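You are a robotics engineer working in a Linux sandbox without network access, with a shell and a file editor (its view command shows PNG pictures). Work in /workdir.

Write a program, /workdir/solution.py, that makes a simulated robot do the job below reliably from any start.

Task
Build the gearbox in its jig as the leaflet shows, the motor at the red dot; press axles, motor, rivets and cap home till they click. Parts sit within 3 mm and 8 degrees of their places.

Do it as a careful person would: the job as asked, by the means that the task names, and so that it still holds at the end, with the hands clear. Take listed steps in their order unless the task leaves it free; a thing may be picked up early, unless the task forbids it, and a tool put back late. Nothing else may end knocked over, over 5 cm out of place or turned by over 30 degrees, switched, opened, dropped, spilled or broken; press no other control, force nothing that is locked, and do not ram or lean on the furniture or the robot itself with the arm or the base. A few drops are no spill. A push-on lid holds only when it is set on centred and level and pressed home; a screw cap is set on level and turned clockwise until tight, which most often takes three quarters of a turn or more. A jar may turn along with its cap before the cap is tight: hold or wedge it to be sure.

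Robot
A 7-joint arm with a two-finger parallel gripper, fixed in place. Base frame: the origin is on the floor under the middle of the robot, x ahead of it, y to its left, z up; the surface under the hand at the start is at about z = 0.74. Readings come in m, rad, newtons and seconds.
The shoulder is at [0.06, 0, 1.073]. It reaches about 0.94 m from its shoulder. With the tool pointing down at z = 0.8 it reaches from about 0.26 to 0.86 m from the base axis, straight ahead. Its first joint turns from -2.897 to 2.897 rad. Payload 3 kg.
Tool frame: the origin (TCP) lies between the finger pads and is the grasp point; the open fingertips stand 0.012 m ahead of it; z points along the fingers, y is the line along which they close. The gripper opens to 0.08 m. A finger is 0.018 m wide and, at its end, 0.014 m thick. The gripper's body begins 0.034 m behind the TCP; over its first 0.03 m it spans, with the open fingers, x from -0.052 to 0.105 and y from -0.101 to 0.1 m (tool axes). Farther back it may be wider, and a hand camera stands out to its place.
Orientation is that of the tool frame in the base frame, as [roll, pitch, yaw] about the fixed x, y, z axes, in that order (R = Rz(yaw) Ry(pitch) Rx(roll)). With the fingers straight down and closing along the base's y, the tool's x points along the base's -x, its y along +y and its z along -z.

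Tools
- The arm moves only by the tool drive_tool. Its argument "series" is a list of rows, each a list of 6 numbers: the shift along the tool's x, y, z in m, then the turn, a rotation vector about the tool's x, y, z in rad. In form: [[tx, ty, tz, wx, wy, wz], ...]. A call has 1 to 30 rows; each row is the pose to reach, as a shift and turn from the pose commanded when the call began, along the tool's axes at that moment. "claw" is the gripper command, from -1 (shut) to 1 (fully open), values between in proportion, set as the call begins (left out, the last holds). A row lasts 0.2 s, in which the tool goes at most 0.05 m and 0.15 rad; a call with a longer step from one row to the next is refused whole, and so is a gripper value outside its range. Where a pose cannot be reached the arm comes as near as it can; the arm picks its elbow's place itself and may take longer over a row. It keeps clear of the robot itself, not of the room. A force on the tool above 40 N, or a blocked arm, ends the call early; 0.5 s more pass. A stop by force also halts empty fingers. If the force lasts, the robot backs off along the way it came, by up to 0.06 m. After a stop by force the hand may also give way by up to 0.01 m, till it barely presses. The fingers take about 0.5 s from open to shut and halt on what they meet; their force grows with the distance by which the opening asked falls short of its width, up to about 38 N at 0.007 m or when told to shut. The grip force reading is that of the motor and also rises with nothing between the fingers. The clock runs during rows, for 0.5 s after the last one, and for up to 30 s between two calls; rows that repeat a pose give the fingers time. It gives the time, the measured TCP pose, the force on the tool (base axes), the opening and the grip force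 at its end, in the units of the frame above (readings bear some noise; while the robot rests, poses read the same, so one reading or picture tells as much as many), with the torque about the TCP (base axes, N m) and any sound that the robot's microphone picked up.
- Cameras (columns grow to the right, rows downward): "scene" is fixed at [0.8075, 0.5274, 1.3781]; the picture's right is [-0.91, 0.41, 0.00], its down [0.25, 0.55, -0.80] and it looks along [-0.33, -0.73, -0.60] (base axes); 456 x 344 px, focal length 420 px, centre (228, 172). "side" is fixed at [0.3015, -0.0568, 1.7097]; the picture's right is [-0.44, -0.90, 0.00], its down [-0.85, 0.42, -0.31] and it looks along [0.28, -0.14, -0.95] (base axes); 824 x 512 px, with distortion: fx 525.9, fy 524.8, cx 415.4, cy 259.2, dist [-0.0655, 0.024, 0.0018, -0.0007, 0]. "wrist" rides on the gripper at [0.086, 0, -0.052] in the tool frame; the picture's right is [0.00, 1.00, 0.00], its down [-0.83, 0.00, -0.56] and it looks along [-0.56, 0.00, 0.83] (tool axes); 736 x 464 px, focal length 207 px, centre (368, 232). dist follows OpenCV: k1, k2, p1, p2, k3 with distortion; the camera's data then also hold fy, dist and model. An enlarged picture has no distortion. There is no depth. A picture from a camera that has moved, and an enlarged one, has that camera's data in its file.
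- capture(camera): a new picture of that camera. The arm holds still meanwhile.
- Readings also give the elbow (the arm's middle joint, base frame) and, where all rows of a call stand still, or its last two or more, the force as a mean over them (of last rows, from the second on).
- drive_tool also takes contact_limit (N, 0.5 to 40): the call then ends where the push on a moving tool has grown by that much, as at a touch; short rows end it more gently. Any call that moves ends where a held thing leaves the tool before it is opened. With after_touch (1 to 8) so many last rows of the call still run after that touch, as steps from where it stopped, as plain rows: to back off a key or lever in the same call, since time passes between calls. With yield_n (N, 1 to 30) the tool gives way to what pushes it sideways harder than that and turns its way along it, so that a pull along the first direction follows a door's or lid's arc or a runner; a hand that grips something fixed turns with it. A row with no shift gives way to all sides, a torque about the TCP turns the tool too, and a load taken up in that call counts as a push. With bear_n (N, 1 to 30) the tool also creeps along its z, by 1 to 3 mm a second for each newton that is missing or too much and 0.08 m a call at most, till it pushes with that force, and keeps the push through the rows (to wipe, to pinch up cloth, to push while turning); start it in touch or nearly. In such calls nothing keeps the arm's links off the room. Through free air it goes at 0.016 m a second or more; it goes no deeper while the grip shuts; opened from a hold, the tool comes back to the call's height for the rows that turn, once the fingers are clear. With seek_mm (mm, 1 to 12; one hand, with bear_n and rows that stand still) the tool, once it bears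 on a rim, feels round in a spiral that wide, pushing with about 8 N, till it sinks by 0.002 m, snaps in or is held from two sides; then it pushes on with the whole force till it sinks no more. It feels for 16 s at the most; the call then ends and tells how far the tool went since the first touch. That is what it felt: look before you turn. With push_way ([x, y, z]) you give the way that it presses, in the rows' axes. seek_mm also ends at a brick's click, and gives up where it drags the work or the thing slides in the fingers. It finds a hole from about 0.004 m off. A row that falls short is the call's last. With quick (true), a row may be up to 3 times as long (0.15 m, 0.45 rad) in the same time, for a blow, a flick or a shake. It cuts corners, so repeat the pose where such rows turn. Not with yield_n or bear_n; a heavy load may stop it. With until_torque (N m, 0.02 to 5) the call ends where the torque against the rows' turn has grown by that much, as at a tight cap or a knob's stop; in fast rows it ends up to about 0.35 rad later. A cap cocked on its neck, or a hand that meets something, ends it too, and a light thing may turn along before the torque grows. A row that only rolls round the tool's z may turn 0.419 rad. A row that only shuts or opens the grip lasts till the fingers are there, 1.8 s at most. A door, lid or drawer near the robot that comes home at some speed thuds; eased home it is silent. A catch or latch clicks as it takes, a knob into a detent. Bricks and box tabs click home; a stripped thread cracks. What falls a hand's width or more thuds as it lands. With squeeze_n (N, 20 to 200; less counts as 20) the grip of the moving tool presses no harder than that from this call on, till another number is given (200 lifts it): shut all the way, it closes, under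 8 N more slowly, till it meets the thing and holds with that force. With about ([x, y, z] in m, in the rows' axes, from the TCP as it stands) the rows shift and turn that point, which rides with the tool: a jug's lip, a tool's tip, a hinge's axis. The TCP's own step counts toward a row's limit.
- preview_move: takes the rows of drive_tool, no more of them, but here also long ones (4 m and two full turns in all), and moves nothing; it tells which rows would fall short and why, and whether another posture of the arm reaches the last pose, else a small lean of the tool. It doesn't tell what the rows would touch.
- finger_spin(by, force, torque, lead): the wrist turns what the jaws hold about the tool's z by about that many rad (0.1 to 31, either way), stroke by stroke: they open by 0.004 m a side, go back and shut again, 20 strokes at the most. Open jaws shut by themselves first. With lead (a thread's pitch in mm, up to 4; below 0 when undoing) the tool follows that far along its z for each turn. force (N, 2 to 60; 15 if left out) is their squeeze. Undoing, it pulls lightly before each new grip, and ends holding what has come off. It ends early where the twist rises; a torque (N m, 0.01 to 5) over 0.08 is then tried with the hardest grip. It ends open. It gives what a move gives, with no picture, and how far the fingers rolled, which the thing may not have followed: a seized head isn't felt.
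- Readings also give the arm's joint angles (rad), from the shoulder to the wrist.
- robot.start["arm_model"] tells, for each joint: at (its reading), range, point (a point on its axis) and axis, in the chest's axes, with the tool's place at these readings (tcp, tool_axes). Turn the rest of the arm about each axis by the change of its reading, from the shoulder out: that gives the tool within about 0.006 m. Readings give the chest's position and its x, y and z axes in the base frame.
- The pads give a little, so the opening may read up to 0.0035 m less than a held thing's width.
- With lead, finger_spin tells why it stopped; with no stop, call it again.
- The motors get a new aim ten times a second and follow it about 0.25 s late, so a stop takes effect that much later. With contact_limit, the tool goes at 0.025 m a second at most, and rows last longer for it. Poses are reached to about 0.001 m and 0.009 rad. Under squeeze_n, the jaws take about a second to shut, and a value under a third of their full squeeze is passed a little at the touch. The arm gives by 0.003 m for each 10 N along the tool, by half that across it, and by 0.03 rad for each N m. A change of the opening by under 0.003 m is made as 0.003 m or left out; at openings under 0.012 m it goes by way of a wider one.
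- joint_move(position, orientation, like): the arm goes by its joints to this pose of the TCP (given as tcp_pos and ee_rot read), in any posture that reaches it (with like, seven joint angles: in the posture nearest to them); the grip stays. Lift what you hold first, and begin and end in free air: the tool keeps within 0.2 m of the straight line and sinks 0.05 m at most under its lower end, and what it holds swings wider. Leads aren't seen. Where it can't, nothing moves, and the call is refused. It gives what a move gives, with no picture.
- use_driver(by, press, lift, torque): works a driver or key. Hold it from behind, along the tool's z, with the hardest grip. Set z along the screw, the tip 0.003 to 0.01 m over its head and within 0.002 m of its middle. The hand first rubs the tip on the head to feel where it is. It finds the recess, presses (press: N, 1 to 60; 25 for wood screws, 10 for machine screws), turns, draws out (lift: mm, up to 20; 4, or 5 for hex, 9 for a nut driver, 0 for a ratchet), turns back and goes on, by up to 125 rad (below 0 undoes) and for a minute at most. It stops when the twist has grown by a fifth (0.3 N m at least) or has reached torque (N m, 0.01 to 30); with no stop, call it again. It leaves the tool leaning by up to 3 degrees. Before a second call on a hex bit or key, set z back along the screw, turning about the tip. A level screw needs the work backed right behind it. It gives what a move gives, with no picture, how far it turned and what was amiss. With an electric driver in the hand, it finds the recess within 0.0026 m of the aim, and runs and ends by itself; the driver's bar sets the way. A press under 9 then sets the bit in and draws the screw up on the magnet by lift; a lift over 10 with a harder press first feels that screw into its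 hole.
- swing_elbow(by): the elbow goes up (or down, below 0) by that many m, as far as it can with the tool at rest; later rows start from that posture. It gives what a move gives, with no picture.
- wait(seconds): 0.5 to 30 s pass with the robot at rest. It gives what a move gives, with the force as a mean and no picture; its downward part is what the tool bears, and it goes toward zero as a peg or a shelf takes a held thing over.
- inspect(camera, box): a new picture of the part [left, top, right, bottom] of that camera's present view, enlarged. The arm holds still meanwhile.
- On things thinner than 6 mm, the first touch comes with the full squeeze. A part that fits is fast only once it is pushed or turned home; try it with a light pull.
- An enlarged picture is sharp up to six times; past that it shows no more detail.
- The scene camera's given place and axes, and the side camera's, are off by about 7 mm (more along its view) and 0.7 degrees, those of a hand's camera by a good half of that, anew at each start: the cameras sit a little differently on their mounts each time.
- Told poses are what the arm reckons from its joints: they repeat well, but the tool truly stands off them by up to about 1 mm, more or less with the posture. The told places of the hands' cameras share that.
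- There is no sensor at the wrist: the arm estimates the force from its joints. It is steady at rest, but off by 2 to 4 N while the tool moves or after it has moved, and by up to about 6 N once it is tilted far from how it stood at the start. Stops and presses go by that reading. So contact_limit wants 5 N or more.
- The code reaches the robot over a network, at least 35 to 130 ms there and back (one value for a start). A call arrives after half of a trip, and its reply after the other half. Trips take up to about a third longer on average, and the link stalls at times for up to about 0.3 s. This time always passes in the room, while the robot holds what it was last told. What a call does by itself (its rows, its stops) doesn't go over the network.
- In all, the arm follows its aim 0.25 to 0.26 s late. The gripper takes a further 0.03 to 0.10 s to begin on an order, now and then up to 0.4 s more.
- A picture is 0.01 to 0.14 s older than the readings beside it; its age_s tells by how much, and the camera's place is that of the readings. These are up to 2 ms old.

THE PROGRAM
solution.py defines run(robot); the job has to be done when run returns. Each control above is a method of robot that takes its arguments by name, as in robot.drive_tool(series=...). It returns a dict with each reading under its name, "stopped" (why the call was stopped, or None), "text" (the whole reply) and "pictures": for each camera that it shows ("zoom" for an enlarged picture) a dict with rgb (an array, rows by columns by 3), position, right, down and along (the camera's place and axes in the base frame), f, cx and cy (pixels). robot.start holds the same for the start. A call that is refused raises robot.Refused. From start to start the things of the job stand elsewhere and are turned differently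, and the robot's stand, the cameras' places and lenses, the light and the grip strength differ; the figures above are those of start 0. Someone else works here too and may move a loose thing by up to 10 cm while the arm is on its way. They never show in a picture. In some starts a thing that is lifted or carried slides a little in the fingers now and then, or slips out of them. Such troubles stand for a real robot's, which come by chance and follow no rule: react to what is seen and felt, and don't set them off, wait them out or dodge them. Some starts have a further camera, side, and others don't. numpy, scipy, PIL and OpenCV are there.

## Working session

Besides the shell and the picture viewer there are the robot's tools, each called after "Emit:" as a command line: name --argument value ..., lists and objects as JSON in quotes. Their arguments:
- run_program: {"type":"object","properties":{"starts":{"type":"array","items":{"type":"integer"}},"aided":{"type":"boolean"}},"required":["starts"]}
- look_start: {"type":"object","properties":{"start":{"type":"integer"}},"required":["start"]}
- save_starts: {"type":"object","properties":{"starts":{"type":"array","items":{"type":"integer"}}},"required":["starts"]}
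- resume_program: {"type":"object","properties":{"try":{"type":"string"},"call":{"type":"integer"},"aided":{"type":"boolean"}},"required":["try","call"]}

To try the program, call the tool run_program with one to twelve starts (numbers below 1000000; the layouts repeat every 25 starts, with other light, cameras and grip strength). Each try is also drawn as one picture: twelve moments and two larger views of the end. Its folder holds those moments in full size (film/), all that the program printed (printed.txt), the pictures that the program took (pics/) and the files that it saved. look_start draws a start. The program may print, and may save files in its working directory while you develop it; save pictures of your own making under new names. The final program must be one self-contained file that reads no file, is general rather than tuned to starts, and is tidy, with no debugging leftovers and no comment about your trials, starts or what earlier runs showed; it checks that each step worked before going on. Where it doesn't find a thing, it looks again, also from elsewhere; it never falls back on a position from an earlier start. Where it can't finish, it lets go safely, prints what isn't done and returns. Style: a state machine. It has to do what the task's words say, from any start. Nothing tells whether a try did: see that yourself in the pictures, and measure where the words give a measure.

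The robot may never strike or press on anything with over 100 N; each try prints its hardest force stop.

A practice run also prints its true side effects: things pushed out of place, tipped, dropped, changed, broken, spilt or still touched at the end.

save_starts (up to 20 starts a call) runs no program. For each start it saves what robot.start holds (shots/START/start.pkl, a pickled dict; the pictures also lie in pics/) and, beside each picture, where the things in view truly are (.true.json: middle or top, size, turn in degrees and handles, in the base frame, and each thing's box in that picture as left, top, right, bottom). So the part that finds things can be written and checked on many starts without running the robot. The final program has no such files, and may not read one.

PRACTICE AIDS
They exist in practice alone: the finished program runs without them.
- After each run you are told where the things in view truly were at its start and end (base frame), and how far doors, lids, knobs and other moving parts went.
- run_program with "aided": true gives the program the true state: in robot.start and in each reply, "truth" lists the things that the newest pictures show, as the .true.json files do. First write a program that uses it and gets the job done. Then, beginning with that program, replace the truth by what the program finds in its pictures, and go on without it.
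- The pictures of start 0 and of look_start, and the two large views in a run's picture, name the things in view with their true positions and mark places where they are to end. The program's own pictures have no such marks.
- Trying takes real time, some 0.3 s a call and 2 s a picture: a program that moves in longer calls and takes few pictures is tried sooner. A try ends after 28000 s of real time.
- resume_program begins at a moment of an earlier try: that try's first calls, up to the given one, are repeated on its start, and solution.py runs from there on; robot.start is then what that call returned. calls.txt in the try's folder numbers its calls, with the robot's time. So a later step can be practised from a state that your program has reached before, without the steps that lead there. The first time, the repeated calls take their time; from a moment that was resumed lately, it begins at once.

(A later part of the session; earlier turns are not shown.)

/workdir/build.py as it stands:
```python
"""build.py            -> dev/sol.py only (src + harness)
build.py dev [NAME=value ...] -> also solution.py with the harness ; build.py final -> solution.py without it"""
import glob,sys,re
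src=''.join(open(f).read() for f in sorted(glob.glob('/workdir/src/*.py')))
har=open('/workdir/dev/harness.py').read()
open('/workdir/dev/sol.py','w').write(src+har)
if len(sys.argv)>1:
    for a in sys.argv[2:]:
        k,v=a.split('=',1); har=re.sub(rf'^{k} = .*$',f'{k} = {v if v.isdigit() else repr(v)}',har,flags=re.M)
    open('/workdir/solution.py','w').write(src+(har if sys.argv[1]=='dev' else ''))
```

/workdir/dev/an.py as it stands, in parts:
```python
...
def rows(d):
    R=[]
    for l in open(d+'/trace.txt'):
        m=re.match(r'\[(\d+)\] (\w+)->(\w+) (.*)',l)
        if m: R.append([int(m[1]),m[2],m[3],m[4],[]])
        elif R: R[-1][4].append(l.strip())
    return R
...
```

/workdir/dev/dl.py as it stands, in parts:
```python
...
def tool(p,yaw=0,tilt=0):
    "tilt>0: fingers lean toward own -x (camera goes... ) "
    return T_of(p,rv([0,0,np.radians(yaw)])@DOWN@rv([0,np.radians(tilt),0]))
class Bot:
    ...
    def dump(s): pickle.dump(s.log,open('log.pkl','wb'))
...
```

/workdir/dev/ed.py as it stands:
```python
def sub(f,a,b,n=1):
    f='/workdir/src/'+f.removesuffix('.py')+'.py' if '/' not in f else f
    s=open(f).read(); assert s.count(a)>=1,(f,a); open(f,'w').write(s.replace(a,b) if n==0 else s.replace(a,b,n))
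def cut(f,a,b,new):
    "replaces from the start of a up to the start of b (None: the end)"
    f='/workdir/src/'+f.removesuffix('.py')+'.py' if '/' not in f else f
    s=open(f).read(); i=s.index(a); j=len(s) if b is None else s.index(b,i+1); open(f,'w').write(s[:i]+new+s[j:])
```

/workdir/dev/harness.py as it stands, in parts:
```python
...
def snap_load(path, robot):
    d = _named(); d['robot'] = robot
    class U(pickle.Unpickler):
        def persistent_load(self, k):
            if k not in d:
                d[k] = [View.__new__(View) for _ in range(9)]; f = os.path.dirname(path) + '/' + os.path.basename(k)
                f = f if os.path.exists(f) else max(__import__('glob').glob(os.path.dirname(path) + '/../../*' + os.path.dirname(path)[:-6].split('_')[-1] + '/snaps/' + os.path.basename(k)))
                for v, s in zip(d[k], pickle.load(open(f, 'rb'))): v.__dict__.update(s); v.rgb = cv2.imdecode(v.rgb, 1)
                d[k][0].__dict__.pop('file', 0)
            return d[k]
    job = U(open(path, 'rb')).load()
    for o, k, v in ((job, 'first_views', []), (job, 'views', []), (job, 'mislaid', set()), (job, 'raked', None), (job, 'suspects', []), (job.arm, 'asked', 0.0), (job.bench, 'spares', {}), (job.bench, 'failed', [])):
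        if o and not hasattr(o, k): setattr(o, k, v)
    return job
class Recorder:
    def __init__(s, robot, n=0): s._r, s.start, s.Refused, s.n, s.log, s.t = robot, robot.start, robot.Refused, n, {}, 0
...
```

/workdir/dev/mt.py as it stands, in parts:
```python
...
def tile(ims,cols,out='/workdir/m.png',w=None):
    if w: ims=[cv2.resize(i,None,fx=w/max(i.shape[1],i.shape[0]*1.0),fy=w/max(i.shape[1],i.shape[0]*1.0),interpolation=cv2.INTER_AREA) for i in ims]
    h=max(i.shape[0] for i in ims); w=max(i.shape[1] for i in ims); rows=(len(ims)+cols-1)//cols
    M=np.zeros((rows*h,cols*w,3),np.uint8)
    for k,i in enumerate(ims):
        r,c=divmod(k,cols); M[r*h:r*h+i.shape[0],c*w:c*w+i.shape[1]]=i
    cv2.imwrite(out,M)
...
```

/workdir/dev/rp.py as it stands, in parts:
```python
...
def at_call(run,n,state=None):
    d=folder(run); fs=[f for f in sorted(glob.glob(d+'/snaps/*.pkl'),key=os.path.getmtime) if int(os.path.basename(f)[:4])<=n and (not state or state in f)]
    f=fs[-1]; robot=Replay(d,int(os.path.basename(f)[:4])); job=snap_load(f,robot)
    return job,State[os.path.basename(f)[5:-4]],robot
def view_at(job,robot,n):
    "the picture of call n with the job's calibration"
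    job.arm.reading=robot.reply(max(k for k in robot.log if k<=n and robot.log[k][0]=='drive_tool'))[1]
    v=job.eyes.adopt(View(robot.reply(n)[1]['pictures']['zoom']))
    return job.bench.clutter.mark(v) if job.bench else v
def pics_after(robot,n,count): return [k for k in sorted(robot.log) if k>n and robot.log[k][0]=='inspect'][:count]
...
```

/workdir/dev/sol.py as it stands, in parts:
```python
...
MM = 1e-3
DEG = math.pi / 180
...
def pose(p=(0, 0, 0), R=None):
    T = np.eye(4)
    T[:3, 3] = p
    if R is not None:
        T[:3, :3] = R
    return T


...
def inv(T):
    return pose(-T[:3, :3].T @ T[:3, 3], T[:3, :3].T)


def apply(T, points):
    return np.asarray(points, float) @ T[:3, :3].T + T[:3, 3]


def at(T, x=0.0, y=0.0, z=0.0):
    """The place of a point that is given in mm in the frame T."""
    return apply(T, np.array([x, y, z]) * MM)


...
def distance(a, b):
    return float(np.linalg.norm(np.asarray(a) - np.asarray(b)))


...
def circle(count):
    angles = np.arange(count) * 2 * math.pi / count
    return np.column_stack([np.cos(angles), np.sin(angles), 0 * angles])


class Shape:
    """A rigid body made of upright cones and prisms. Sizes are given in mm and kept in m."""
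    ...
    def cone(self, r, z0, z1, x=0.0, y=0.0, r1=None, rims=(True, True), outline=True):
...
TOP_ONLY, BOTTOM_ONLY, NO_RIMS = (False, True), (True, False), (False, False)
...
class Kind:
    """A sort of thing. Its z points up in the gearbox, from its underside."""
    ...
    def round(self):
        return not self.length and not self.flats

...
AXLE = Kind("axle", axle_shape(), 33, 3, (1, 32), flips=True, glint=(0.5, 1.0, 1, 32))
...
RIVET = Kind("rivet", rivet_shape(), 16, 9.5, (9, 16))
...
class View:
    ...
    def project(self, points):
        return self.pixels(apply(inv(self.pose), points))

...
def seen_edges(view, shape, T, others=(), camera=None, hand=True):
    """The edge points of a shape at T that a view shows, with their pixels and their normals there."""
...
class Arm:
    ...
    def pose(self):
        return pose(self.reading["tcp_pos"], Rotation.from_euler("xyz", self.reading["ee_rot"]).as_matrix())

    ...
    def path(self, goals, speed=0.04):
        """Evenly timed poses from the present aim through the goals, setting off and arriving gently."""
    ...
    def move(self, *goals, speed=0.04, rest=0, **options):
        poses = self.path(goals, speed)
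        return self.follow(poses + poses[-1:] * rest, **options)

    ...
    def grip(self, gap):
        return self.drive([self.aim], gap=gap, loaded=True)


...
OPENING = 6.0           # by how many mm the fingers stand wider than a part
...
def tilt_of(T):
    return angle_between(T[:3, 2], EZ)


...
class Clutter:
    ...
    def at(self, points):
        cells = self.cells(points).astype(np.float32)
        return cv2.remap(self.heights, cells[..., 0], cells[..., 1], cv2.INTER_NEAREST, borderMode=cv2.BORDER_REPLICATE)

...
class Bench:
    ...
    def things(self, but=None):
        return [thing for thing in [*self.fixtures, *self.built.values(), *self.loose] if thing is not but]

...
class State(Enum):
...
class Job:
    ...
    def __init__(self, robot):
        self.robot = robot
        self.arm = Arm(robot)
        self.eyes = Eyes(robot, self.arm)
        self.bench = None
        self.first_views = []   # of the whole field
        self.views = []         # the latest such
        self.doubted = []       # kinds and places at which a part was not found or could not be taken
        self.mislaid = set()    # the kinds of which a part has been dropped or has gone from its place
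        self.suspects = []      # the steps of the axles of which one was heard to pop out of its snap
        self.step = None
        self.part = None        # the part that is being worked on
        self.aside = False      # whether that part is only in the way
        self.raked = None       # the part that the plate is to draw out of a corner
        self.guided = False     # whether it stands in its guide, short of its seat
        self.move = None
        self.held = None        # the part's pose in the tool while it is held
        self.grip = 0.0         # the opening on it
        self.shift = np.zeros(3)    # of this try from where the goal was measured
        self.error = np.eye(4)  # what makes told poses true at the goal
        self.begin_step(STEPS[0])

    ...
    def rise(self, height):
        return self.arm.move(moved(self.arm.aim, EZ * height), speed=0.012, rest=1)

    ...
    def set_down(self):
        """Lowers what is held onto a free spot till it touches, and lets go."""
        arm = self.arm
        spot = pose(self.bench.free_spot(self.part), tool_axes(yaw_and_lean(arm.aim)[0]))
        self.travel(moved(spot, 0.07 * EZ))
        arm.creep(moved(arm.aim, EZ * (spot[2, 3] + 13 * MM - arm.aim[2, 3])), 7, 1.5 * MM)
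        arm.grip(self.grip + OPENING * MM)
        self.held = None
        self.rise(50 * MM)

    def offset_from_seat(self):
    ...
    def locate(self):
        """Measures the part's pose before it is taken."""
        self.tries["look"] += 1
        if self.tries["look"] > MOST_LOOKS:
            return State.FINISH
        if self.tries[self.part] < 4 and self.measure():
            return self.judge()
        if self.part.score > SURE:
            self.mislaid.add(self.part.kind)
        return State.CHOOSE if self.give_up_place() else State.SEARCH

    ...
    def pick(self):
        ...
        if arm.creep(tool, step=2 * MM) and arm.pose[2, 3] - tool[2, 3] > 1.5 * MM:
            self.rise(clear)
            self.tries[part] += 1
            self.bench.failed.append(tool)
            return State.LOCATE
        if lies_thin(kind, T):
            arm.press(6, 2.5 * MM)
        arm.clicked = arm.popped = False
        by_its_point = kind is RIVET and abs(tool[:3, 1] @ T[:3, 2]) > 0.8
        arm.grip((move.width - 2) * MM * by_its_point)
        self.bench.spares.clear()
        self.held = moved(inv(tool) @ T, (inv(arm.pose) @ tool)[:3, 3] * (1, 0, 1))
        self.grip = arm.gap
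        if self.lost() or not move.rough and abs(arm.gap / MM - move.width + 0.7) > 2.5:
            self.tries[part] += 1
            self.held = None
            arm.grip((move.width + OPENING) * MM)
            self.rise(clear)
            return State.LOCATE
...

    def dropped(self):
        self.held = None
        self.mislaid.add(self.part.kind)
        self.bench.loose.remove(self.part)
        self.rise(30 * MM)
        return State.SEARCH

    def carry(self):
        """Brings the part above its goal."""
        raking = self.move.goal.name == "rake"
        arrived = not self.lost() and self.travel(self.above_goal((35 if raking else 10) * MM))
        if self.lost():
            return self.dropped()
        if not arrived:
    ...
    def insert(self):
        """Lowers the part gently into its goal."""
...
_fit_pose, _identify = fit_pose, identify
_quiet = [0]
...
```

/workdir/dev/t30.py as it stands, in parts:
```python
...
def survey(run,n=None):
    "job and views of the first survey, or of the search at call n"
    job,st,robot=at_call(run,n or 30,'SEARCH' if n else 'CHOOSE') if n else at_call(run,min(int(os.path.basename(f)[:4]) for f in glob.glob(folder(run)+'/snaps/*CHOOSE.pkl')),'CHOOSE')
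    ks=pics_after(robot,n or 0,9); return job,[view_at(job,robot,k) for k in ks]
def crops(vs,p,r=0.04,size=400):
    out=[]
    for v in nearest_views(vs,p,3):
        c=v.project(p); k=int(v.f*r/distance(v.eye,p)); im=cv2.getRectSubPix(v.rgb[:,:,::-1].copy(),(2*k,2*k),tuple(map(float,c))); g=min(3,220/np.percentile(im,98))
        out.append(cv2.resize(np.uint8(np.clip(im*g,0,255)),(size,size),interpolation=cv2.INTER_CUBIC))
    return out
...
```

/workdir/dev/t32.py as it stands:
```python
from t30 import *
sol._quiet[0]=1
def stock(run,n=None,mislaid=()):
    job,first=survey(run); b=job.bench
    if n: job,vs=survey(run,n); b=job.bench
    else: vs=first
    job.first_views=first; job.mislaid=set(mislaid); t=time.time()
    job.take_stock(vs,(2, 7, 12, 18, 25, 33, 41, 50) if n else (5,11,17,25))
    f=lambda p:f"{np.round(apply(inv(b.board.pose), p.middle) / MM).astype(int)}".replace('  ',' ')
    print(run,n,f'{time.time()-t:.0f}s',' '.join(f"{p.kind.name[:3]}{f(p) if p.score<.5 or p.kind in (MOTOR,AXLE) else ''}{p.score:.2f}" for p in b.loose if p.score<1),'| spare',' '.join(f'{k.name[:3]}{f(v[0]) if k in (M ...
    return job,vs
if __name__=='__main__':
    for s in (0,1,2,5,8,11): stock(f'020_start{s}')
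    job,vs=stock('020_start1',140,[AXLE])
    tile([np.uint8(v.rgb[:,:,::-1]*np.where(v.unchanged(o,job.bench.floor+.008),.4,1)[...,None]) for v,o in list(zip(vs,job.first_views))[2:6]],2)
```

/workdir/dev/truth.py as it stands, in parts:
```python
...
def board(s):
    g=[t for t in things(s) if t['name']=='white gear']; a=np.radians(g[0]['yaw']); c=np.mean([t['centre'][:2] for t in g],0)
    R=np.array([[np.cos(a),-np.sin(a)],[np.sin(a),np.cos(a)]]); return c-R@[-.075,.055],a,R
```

```bash
cd /workdir/dev; cat > /tmp/e1.py <<'EOF'
import sys; sys.path.insert(0,'/workdir/dev')
from ed import *
sub('j_job','''        by_its_point = kind is RIVET and abs(tool[:3, 1] @ T[:3, 2]) > 0.8
        arm.grip((move.width - 2) * MM * by_its_point)
''','''        by_its_point = kind is RIVET and abs(tool[:3, 1] @ T[:3, 2]) > 0.8
        arm.grip(0.0 if move.rough else max(move.width - (2 if by_its_point else 9), 0) * MM)
''')
sub('j_job','''    def dropped(self):
        self.held = None
        self.mislaid.add(self.part.kind)
        self.bench.loose.remove(self.part)
        self.rise(30 * MM)
        return State.SEARCH
''','''    def dropped(self):
        """Forgets a part that has slipped; if it has caught between the fingers again, it is put down first."""
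        arm, part = self.arm, self.part
        part.pose = arm.pose @ self.held
        if arm.gap > arm.asked + 0.6 * MM:
            self.set_down()
        else:
            self.rise(30 * MM)
        self.held = None
        self.mislaid[part.kind] = part.middle
        self.bench.loose.remove(part)
        return State.SEARCH
''')
sub('j_job','''        self.mislaid = set()    # the kinds of which a part has been dropped or has gone from its place
''','''        self.mislaid = {}       # for a kind of which a part was dropped or has gone: where it was last
''')
sub('j_job','''            self.mislaid.add(self.part.kind)
        return State.CHOOSE if''','''            self.mislaid[self.part.kind] = self.part.middle
        return State.CHOOSE if''')
sub('j_job','''        arm.grip(self.grip + OPENING * MM)
        self.held = None
        self.rise(50 * MM)
''','''        self.part.pose = arm.pose @ self.held
        arm.grip(self.grip + OPENING * MM)
        self.held = None
        self.rise(50 * MM)
''')
sub('/workdir/dev/harness.py',"    return job\nclass Recorder","    if isinstance(job.mislaid, set): job.mislaid = {k: job.arm.pose[:3, 3] for k in job.mislaid}\n    return job\nclass Recorder")
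sub('/workdir/dev/t32.py',"job.mislaid=set(mislaid)","job.mislaid={k:job.mislaid.get(k,job.arm.pose[:3,3]) for k in mislaid}")
EOF
python /tmp/e1.py; python ../build.py
cat > t70.py <<'EOF'
"dropped axles: ridge x change maps"
from t30 import *
CASES=[('034_start1',130,[(-42,-56,16)]),('020_start1',140,None),('032_start19',100,[(-256.6,-85.3,13),(-110.7,-203.4,1.6),(-11.6,3.3,7.5),(35.2,-272.4,11.4)]),('033_start22',105,[(-175.5,-68.9,1.6)]),('023_start15',95,[])]
def load(run,n,true):
    job,first=survey(run); job,vs=survey(run,n); job.first_views=first; B=job.bench.board.pose
    true=[np.array([.627,.38,.758])] if true is None else [at(B,*p) for p in true]
    return job,vs,true
if __name__=='__main__':
    ims=[]
    for run,n,true in CASES:
        job,vs,true=load(run,n,true); B=job.bench.board.pose
        print(run,'drop at',apply(inv(B),job.arm.pose[:3,3])/MM,[apply(inv(B),t)/MM for t in true])
        for t in true: ims+=crops(vs,t,0.035,250)[:2]
    tile(ims,6)
EOF
python t70.py; cat ../runs/023_start15/printed.txt | tail -5 | cut -c1-300; ls ../runs/023_start15
```

```text
034_start1 drop at [-107.008 -312.49   201.242] [array([-42., -56.,  16.])]
020_start1 drop at [ -99.43  -312.894  199.308] [array([-52.262, -58.482,  18.721])]
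032_start19 drop at [-108.146 -313.162  200.842] [array([-256.6,  -85.3,   13. ]), array([-110.7, -203.4,    1.6]), array([-11.6,   3.3,   7.5]), array([  35.2, -272.4,   11.4])]
033_start22 drop at [-110.526 -302.849  199.627] [array([-175.5,  -68.9,    1.6])]
023_start15 drop at [-101.437 -306.045  200.156] []
Not built in: axle, white gear, white gear, white gear, output gear, motor, red sleeve, yellow sleeve, blue sleeve, plate, rivet, rivet, rivet, rivet, roller, cap
built 4 cpu 237 {'SEARCH': 10, 'LOCATE': 29, 'PICK': 12, 'PRESS': 3}
calls.txt
film
film.png
log.pkl
pics
printed.txt
snaps
solution.py
start.pkl
trace.txt
```

View /workdir/m.png

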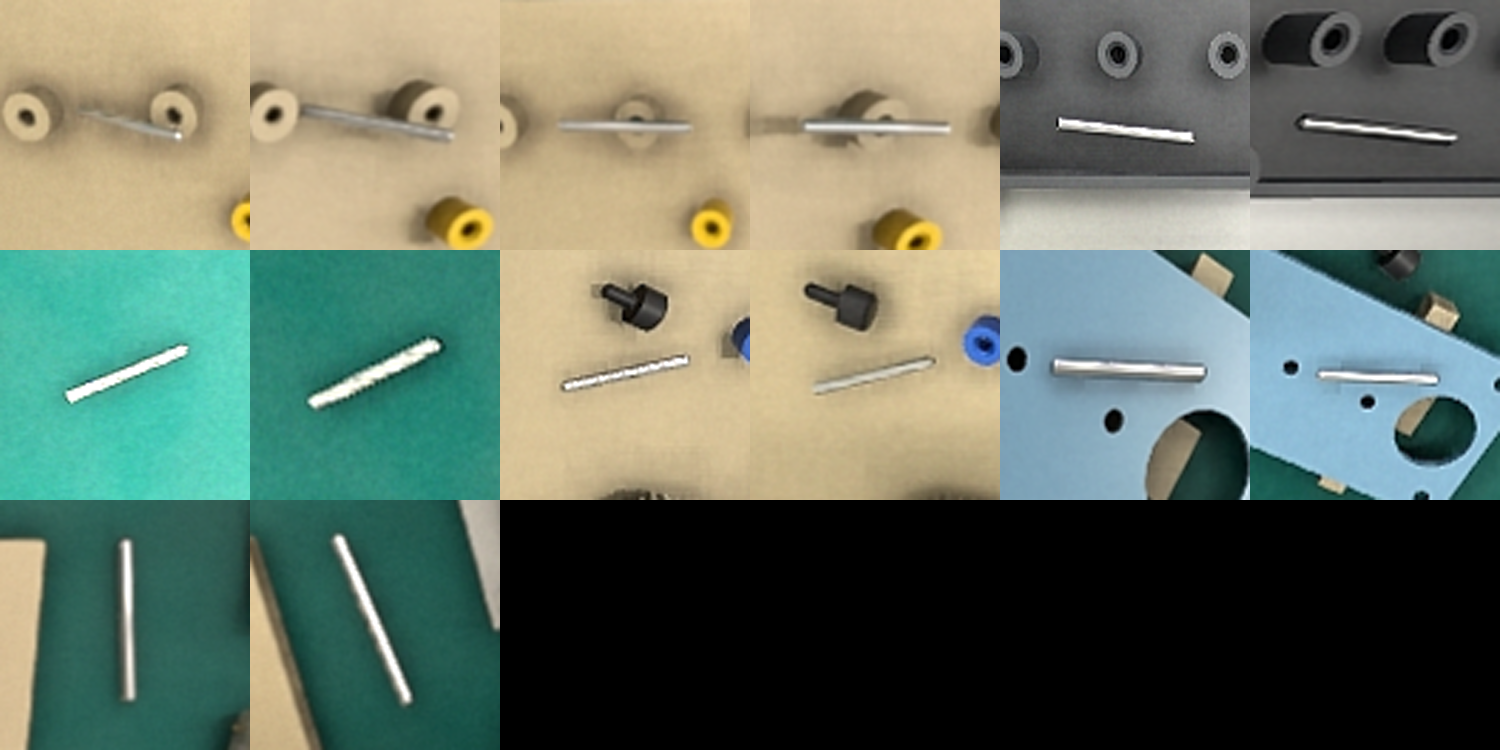

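```bash
cd /workdir/dev; cat t29.py; sed -n 1,147p ../src/b_shape.py | grep -n "def \|class " 
```

```text
from dims import *
def locates(pattern,kinds):
    for d in sorted(glob.glob('/workdir/runs/'+pattern)):
        run=os.path.basename(d)
        for l in open(d+'/trace.txt'):
            m=re.match(r'\[(\d+)\] LOCATE->\w+ (.*?) b=',l)
            if m and any(k in m[2] for k in kinds):
                job,st,robot=at_call(run,int(m[1]),'LOCATE'); ks=pics_after(robot,robot.n,2)
                if len(ks)==2: yield run,int(m[1]),job,[view_at(job,robot,k) for k in ks]
if __name__=='__main__':
    ims=[]
    for run,n,job,vs in locates(sys.argv[1],sys.argv[2:]):
        p=job.part; t=time.time(); sol._quiet[0]+=1; sc,T=ib(p.kind,p.middle,vs,job.bench.things(p),job.bench.floor,p.pose); sol._quiet[0]-=1
        print(run,n,f'{sc:.2f} tilt {tilt_of(T)/DEG:.0f} yz {T[2,1]:.2f} low {(apply(T,p.kind.shape.corners)[:,2].min()-job.bench.floor)/MM:.1f} {time.time()-t:.1f}s')
        v=vs[0]; im=draw(v,p.kind,T,sc,[],''); c=v.project(at(T,z=p.kind.height/2)); r=int(v.f*1.25*p.kind.radius/distance(v.eye,p.middle))
        im=cv2.resize(cv2.getRectSubPix(im,(2*r,2*r),tuple(map(float,c))),(320,320)); cv2.putText(im,f'{run[9:]}:{n} {sc:.2f}',(5,20),0,0.6,(0,255,255),2); ims.append(im)
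    tile(ims,5)
3:def circle(count):
8:class Shape:
11:    def __init__(self, spacing=1.5, *colours):
22:    def paint(self, *colours):
27:    def _block(self, corners):
31:    def _add(self, points, tangents):
36:    def ring(self, r, z, x=0.0, y=0.0):
40:    def line(self, a, b):
46:    def cone(self, r, z0, z1, x=0.0, y=0.0, r1=None, rims=(True, True), outline=True):
57:    def prism(self, corners, z0, z1, rims=(True, True), uprights=None):
74:    def box(self, xs, ys, zs, **options):
78:    def barrel(self, r, half, z0, z1, rims=(True, True)):
85:    def teeth(self, count, z0, z1, phase=0.0):
96:    def include(self, other, shift=(0, 0, 0), rims=True):
105:    def corners(self):
108:    def edges(self, eye):
126:    def hides(self, points, eye, grow=-0.15 * MM):
```

```bash
cd /workdir/dev; cat > t71.py <<'EOF'
"all close looks at axles that are not standing in their cups: cache views"
from t29 import *
import copy
out=[]
for d in sorted(glob.glob('/workdir/runs/0[23]*_start*')):
    run=os.path.basename(d)
    if not os.path.exists(d+'/trace.txt') or int(run[:3])<20: continue
    L=[l for l in open(d+'/trace.txt') if l.startswith('[')]; ups=0
    for i,l in enumerate(L):
        m=re.match(r'\[(\d+)\] (LOCATE|VERIFY)->(\w+) axle b=\[(.*?)\] t(\d+)',l)
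        if not m: continue
        up=int(m[5])%180==0 and m[3]=='PLAN'
        if up:
            ups+=1
            if ups>1: continue
        out.append((run,int(m[1]),m[2],m[3],m[4],int(m[5]),' '.join(re.match(r'\[\d+\] (\S+)',x)[1].split('->')[1][:4] for x in L[i+1:i+5])))
pickle.dump(out,open('/tmp/axl.pkl','wb'))
print(len(out),sum(o[5]%180!=0 or o[3]!='PLAN' for o in out))
ims=[]; rows=[]
stub=Shape(0.6,'pale').cone(1.5,-9,-1.5,rims=NO_RIMS).cone(1.5,34.5,42,rims=NO_RIMS); STUB=Kind('stub',stub,33)
for run,n,st,nx,b,t,after in out:
    try:
        job,_,robot=at_call(run,n,st); ks=pics_after(robot,robot.n,2); vs=[view_at(job,robot,k) for k in ks]
    except Exception as e: print(run,n,'ERR',str(e)[:50]); continue
    p=job.part; others=job.bench.things(p); sol._quiet[0]=1
    if p.kind is not AXLE or len(vs)<2: continue
    sc,T=sol._identify(AXLE,p.middle,vs,others,job.bench.floor,p.pose)
    solids=[o.solid for o in others]
    met=sol._fit_pose(vs,AXLE,T,(.01,)*6,(0.25,),solids)[1]; over=sol._fit_pose(vs,STUB,T,(.01,)*6,(0.25,),solids)[1]
    rows.append((run,n,st,sc,met,over,T,tilt_of(T)/DEG,nx,after))
    v=vs[0]; c=v.project(at(T,z=16.5)); r=int(v.f*0.028/distance(v.eye,p.middle)); im=v.rgb[:,:,::-1].copy(); im=np.uint8(np.clip(im*min(3,220/np.percentile(im,98)),0,255))
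    for z in (-3,36): cv2.circle(im,tuple(map(int,v.project(at(T,z=z)))),max(2,r//25),(0,0,255),-1)
    im=cv2.resize(cv2.getRectSubPix(im,(2*r,2*r),tuple(map(float,c))),(150,150),interpolation=cv2.INTER_AREA); cv2.putText(im,f'{len(rows)-1}',(3,15),0,0.55,(0,255,255),2); ims.append(im)
pickle.dump(rows,open('/tmp/axr.pkl','wb'))
for i,r in enumerate(rows): print(i,r[0][:3]+r[0][9:],r[1],f'{r[3]:.2f} m{r[4]:.2f} o{r[5]:.2f} t{r[7]:.0f}',end=' | ')
tile(ims,10)
EOF
timeout 560 python t71.py
```

```text
216 181
021_start11 49 ERR [Errno 2] No such file or directory: '/workdir/run
021_start12 52 ERR [Errno 2] No such file or directory: '/workdir/run
021_start13 45 ERR [Errno 2] No such file or directory: '/workdir/run
021_start14 53 ERR [Errno 2] No such file or directory: '/workdir/run
0 0200 56 0.68 m0.91 o0.06 t0 | 1 0201 41 0.62 m0.90 o0.03 t0 | 2 0201 158 -0.03 m0.28 o0.21 t11 | 3 0201 180 0.42 m0.45 o0.52 t90 | 4 0201 184 0.25 m0.33 o0.39 t58 | 5 0201 206 0.58 m0.96 o0.21 t78 | 6 02011 44 0.63 m0.91 o0.06 t0 | 7 0202 41 0.62 m0.90 o0.06 t0 | 8 0205 69 0.67 m0.87 o0.09 t0 | 9 0208 47 0.65 m0.91 o0.01 t0 | 10 0211 49 0.63 m0.91 o0.03 t0 | 11 02110 135 0.66 m0.91 o0.07 t0 | 12 02110 301 0.49 m0.87 o0.47 t4 | 13 0213 112 0.67 m0.92 o0.10 t0 | 14 0213 226 0.60 m0.86 o0.39 t4 | 15 0213 248 0.24 m0.28 o0.25 t24 | 16 0213 252 0.15 m0.67 o0.48 t84 | 17 0213 256 0.47 m0.44 o0.37 t86 | 18 0213 260 0.26 m0.49 o0.37 t77 | 19 0213 282 0.22 m0.28 o0.24 t24 | 20 0213 286 0.51 m0.95 o0.99 t90 | 21 0213 290 0.52 m0.87 o0.25 t104 | 22 0213 297 0.49 m0.93 o0.64 t90 | 23 0213 302 0.22 m0.31 o0.33 t31 | 24 0213 324 0.02 m0.34 o0.42 t33 | 25 0213 346 0.19 m0.64 o0.43 t19 | 26 0213 351 -0.01 m0.26 o0.24 t21 | 27 0213 356 0.59 m0.56 o0.48 t95 | 28 0213 365 0.57 m0.53 o0.49 t90 | 29 0213 371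 0.57 m0.53 o0.46 t94 | 30 0213 380 0.59 m0.55 o0.45 t91 | 31 0213 391 0.58 m0.64 o0.47 t89 | 32 0213 409 0.40 m0.39 o0.44 t67 | 33 0213 416 0.43 m0.49 o0.58 t90 | 34 0213 420 0.29 m0.55 o0.52 t69 | 35 0213 420 0.29 m0.55 o0.52 t69 | 36 0213 425 0.32 m0.54 o0.21 t67 | 37 0214 65 0.65 m0.92 o0.01 t0 | 38 0214 350 0.42 m0.77 o0.21 t0 | 39 0214 372 0.27 m0.49 o0.18 t89 | 40 0214 390 0.18 m0.27 o0.06 t88 | 41 0214 412 0.40 m0.43 o0.51 t90 | 42 0214 416 0.36 m0.29 o0.07 t59 | 43 0214 420 0.53 m0.51 o0.33 t87 | 44 0214 431 0.53 m0.49 o0.31 t83 | 45 0214 440 0.54 m0.50 o0.32 t85 | 46 0214 446 0.52 m0.49 o0.30 t83 | 47 0214 457 0.55 m0.63 o0.36 t90 | 48 0214 479 0.43 m0.34 o0.41 t43 | 49 0214 490 0.50 m0.48 o0.38 t65 | 50 0214 496 0.50 m0.44 o0.33 t99 | 51 0214 503 0.50 m0.49 o0.32 t88 | 52 0214 514 0.39 m0.61 o0.33 t79 | 53 0214 532 0.59 m0.98 o0.00 t80 | 54 0214 536 0.58 m0.97 o0.97 t92 | 55 0214 540 0.56 m0.88 o0.99 t94 | 56 0214 544 0.32 m0.49 o0.11 t80 | 57 0214 548 0.58 m0.98 o0.00 t84 | 58 0214 548 0.58 m0.98 o0.00 t84 | 59 0214 552 0.54 m0.60 o0.23 t86 | 60 0216 52 0.63 m0.93 o0.03 t0 | 61 0216 352 0.49 m0.81 o0.33 t0 | 62 0216 377 0.33 m0.57 o0.22 t68 | 63 0216 399 0.47 m0.45 o0.54 t90 | 64 0216 403 0.07 m0.48 o0.51 t91 | 65 0216 407 0.25 m0.10 o0.18 t90 | 66 0216 412 0.30 m0.15 o0.22 t26 | 67 0216 437 0.38 m0.61 o0.99 t90 | 68 0216 441 0.03 m0.43 o0.15 t74 | 69 0216 445 0.37 m0.42 o0.42 t53 | 70 0216 450 0.28 m0.31 o0.25 t25 | 71 0216 472 0.56 m0.52 o0.38 t87 | 72 0216 481 0.54 m0.49 o0.35 t82 | 73 0216 490 0.54 m0.51 o0.36 t85 | 74 0216 499 0.53 m0.50 o0.32 t82 | 75 0216 510 0.58 m0.63 o0.43 t88 | 76 0216 528 0.41 m0.43 o0.32 t65 | 77 0216 532 0.38 m0.48 o0.47 t90 | 78 0216 539 0.45 m0.39 o0.50 t90 | 79 0216 543 0.19 m0.31 o0.27 t68 | 80 0216 561 0.18 m0.30 o0.17 t19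 | 81 0216 583 -0.15 m0.41 o0.51 t21 | 82 0216 588 0.10 m0.17 o0.14 t35 | 83 0217 45 0.59 m0.92 o0.03 t0 | 84 0217 531 0.33 m0.60 o0.28 t0 | 85 0218 73 0.65 m0.91 o0.01 t0 | 86 0218 554 0.36 m0.46 o0.10 t18 | 87 0218 558 0.41 m0.59 o0.37 t0 | 88 0218 562 0.56 m0.80 o0.50 t103 | 89 0218 566 0.43 m0.57 o0.35 t6 | 90 0218 602 0.39 m0.27 o0.07 t18 | 91 0218 627 0.22 m0.40 o0.53 t91 | 92 0218 631 0.20 m0.36 o0.37 t73 | 93 0219 125 0.60 m0.91 o0.02 t0 | 94 02315 79 0.60 m0.91 o0.11 t0 | 95 02315 113 0.46 m0.78 o0.31 t88 | 96 02315 117 0.60 m0.72 o0.20 t56 | 97 02315 121 0.27 m0.45 o0.18 t52 | 98 02315 143 0.47 m0.42 o0.47 t93 | 99 02315 147 0.56 m0.51 o0.46 t93 | 100 02315 223 0.49 m0.70 o0.49 t92 | 101 02315 263 0.18 m0.38 o0.27 t58 | 102 02315 267 0.53 m0.58 o0.51 t86 | 103 02315 271 0.03 m0.28 o0.15 t29 | 104 02315 275 0.52 m0.50 o0.58 t89 | 105 02315 298 0.49 m0.65 o0.22 t84 | 106 02315 312 0.26 m0.52 o0.00 t87 | 107 02315 334 0.32 m0.50 o0.26 t106 | 108 02315 355 0.28 m0.43 o0.29 t63 | 109 02315 372 0.38 m0.58 o0.36 t74 | 110 02315 394 0.36 m0.40 o0.35 t69 | 111 02315 398 0.46 m0.40 o0.49 t92 | 112 02315 409 0.47 m0.45 o0.53 t89 | 113 02315 421 0.45 m0.41 o0.47 t88 | 114 02315 445 0.48 m0.71 o0.55 t90 | 115 02315 463 0.16 m0.27 o0.24 t19 | 116 02316 50 0.64 m0.89 o0.03 t0 | 117 02316 549 0.29 m0.37 o0.10 t92 | 118 02316 571 0.51 m0.43 o0.31 t55 | 119 02316 582 0.38 m0.63 o0.07 t90 | 120 02316 607 0.60 m0.49 o0.08 t87 | 121 02316 626 0.77 m0.72 o0.16 t66 | 122 02316 662 0.22 m0.40 o0.07 t81 | 123 02316 742 0.38 m0.42 o0.06 t27 | 124 02316 764 0.41 m0.04 o0.13 t86 | 125 02316 768 0.35 m0.42 o0.32 t1 | 126 02316 773 0.56 m0.53 o0.42 t90 | 127 02316 777 0.41 m0.36 o0.26 t76 | 128 02316 803 0.42 m0.42 o0.11 t30 | 129 02316 808 0.51 m0.47 o0.23 t13 | 130 02316 814 0.46 m0.44 o0.43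 t24 | 131 02316 823 0.34 m0.42 o0.13 t3 | 132 02316 831 0.40 m0.46 o0.42 t58 | 133 02316 854 0.39 m0.46 o0.52 t90 | 134 02316 858 0.41 m0.33 o0.29 t59 | 135 02316 880 0.03 m0.24 o0.19 t86 | 136 02316 884 0.34 m0.41 o0.31 t65 | 137 02316 888 0.47 m0.63 o0.20 t15 | 138 02318 67 0.62 m0.90 o0.05 t0 | 139 02319 48 0.67 m0.94 o0.14 t0 | 140 02320 49 0.65 m0.93 o0.01 t0 | 141 02321 46 0.68 m0.91 o0.04 t0 | 142 03219 118 0.57 m0.56 o0.23 t92 | 143 03219 122 0.70 m0.73 o0.14 t90 | 144 03219 156 0.53 m0.51 o0.35 t75 | 145 03219 160 0.75 m0.76 o0.05 t93 | 146 03219 200 0.38 m0.53 o0.24 t99 | 147 03219 222 0.48 m0.72 o0.55 t87 | 148 03219 227 0.55 m0.55 o0.42 t4 | 149 03219 231 0.65 m0.66 o0.13 t99 | 150 03219 257 0.54 m0.86 o0.32 t21 | 151 03219 317 0.59 m0.59 o0.45 t85 | 152 03219 321 0.68 m0.58 o0.16 t89 | 153 03219 325 0.50 m0.70 o0.18 t89 | 154 03219 329 0.46 m0.70 o0.18 t91 | 155 03219 333 0.53 m0.60 o0.17 t93 | 156 03219 337 0.54 m0.58 o0.17 t86 | 157 03219 341 0.51 m0.73 o0.17 t89 | 158 03219 345 0.48 m0.71 o0.17 t92 | 159 03219 349 0.68 m0.81 o0.27 t83 | 160 03219 367 0.33 m0.59 o0.35 t70 | 161 03219 371 0.38 m0.52 o0.57 t74 | 162 03219 375 0.55 m0.61 o0.19 t90 | 163 03219 379 0.68 m0.68 o0.19 t89 | 164 03219 383 0.63 m0.65 o0.26 t90 | 165 03219 387 0.52 m0.54 o0.21 t79 | 166 03219 391 0.45 m0.64 o0.41 t49 | 167 03219 391 0.45 m0.64 o0.41 t49 | 168 03219 395 0.36 m0.52 o0.59 t32 | 169 03219 417 0.49 m0.45 o0.27 t101 | 170 03219 421 0.65 m0.70 o0.34 t90 | 171 03219 426 0.66 m0.76 o0.36 t90 | 172 03219 430 0.66 m0.72 o0.31 t89 | 173 03219 434 0.65 m0.64 o0.30 t89 | 174 03315 45 0.64 m0.92 o0.11 t0 | 175 03315 232 0.53 m0.85 o0.41 t0 | 176 03318 68 0.61 m0.90 o0.06 t0 | 177 03322 49 0.63 m0.92 o0.02 t0 | 178 03322 123 0.62 m0.61 o0.08 t89 | 179 03323 53 0.65 m0.88 o0.16 t0 |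 180 03324 45 0.64 m0.93 o0.01 t0 | 181 0337 45 0.65 m0.91 o0.03 t0 | 182 0340 64 0.67 m0.90 o0.07 t0 | 183 0341 49 0.62 m0.91 o0.03 t0 | 184 0341 148 0.44 m0.11 o0.51 t94 | 185 0341 213 0.44 m0.46 o0.08 t26 | 186 0341 219 0.26 m0.32 o0.13 t22 | 187 0341 224 0.21 m0.19 o0.12 t0 | 188 0341 228 0.21 m0.44 o0.15 t53 | 189 0341 252 0.32 m0.65 o0.64 t74 | 190 0341 256 0.36 m0.36 o0.37 t69 | 191 0341 261 0.28 m0.11 o0.15 t36 | 192 0341 266 0.44 m0.52 o0.58 t49 | 193 0341 289 0.40 m0.70 o0.47 t88 | 194 0341 293 0.29 m0.58 o0.00 t66 | 195 0341 298 0.23 m0.28 o0.17 t83 | 196 0341 303 0.39 m0.35 o0.33 t10 | 197 0341 309 0.47 m0.83 o0.00 t96 | 198 0341 313 0.57 m0.67 o0.34 t85 | 199 0341 320 0.40 m0.43 o0.08 t33 | 200 0341 331 0.49 m0.62 o0.55 t50 | 201 0341 352 0.54 m0.46 o0.22 t66 | 202 0341 356 0.41 m0.37 o0.51 t65 | 203 0341 367 0.33 m0.42 o0.23 t95 | 204 03415 52 0.60 m0.91 o0.12 t0 | 205 0342 53 0.59 m0.91 o0.06 t0 | 206 03423 57 0.66 m0.86 o0.15 t0 | 
```

View /workdir/m.png

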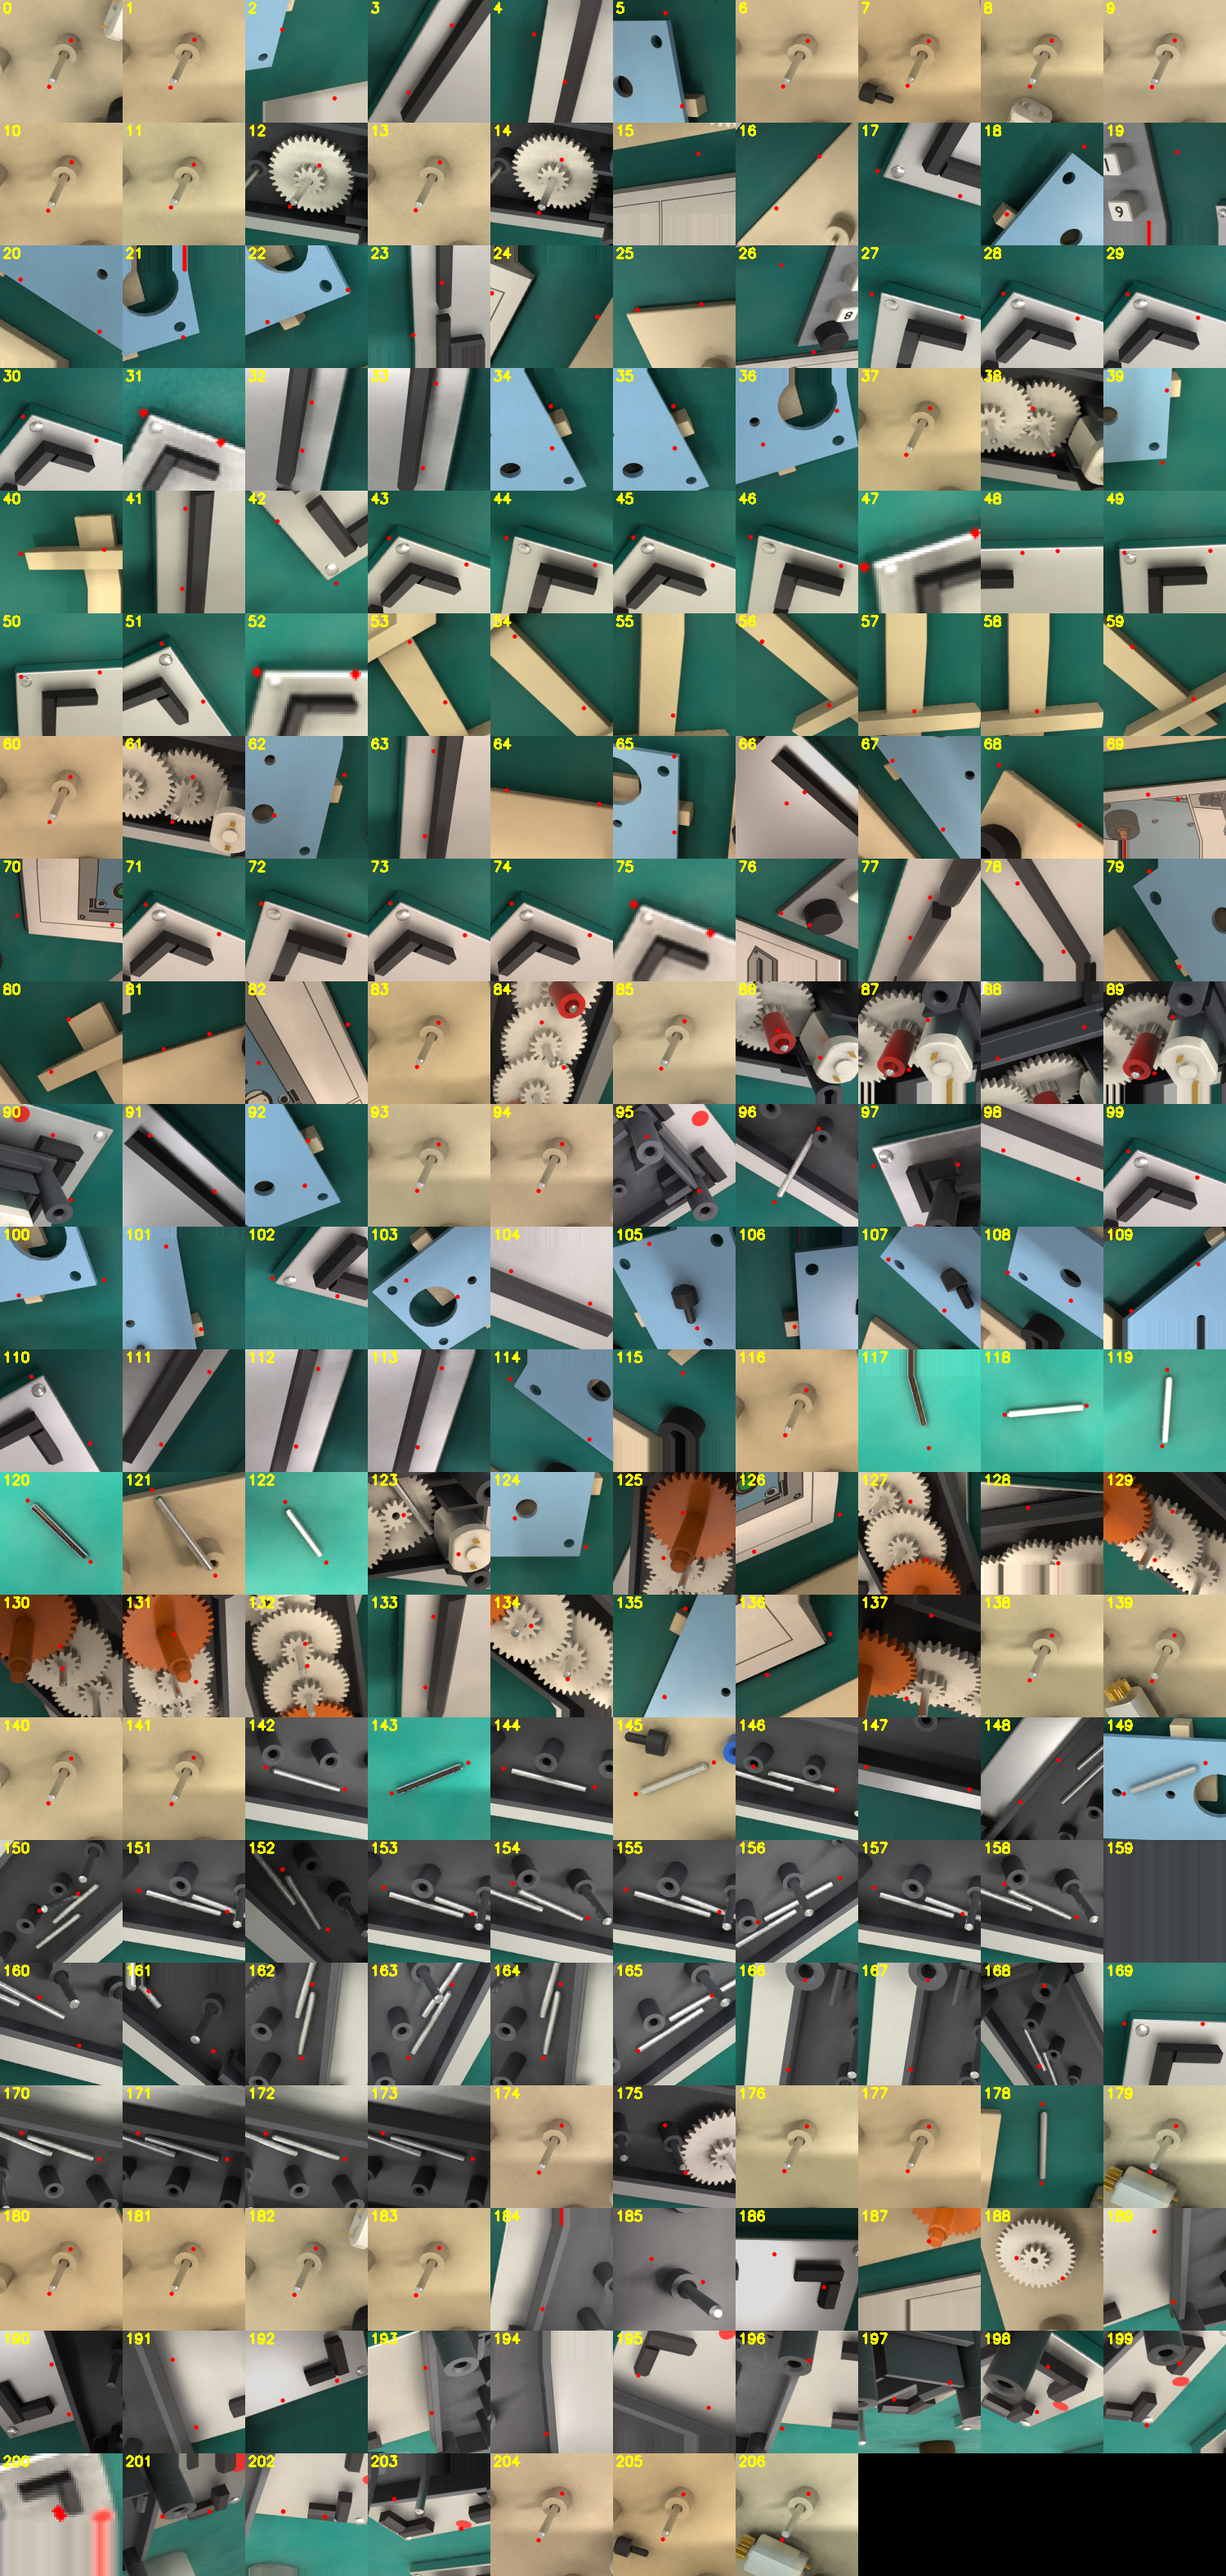

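```bash
cd /workdir/dev; cat > t72.py <<'EOF'
from t29 import *
rows=pickle.load(open('/tmp/axr.pkl','rb'))
def get(i):
    run,n,st=rows[i][:3]; job,_,robot=at_call(run,n,st); ks=pics_after(robot,robot.n,2); return job,[view_at(job,robot,k) for k in ks]
def pic(v,T,label,size=250):
    c=v.project(at(T,z=16.5)); r=int(v.f*0.026/distance(v.eye,T[:3,3])); im=v.rgb[:,:,::-1].copy(); im=np.uint8(np.clip(im*min(3,220/np.percentile(im,98)),0,255))
    _,px,_=seen_edges(v,AXLE.shape,T)
    for q in px[::3]: cv2.circle(im,tuple(map(int,np.round(q))),1,(0,0,255),-1)
    im=cv2.resize(cv2.getRectSubPix(im,(2*r,2*r),tuple(map(float,c))),(size,size),interpolation=cv2.INTER_AREA); cv2.putText(im,label,(3,15),0,0.55,(0,255,255),2); return im
if __name__=='__main__':
    ims=[]
    for i in map(int,sys.argv[1:]):
        job,vs=get(i); ims+=[pic(v,rows[i][6],str(i)) for v in vs]
    tile(ims,6)
EOF
python t72.py 118 119 120 122 142 143 145 178 96
```

```text
(no output)
```

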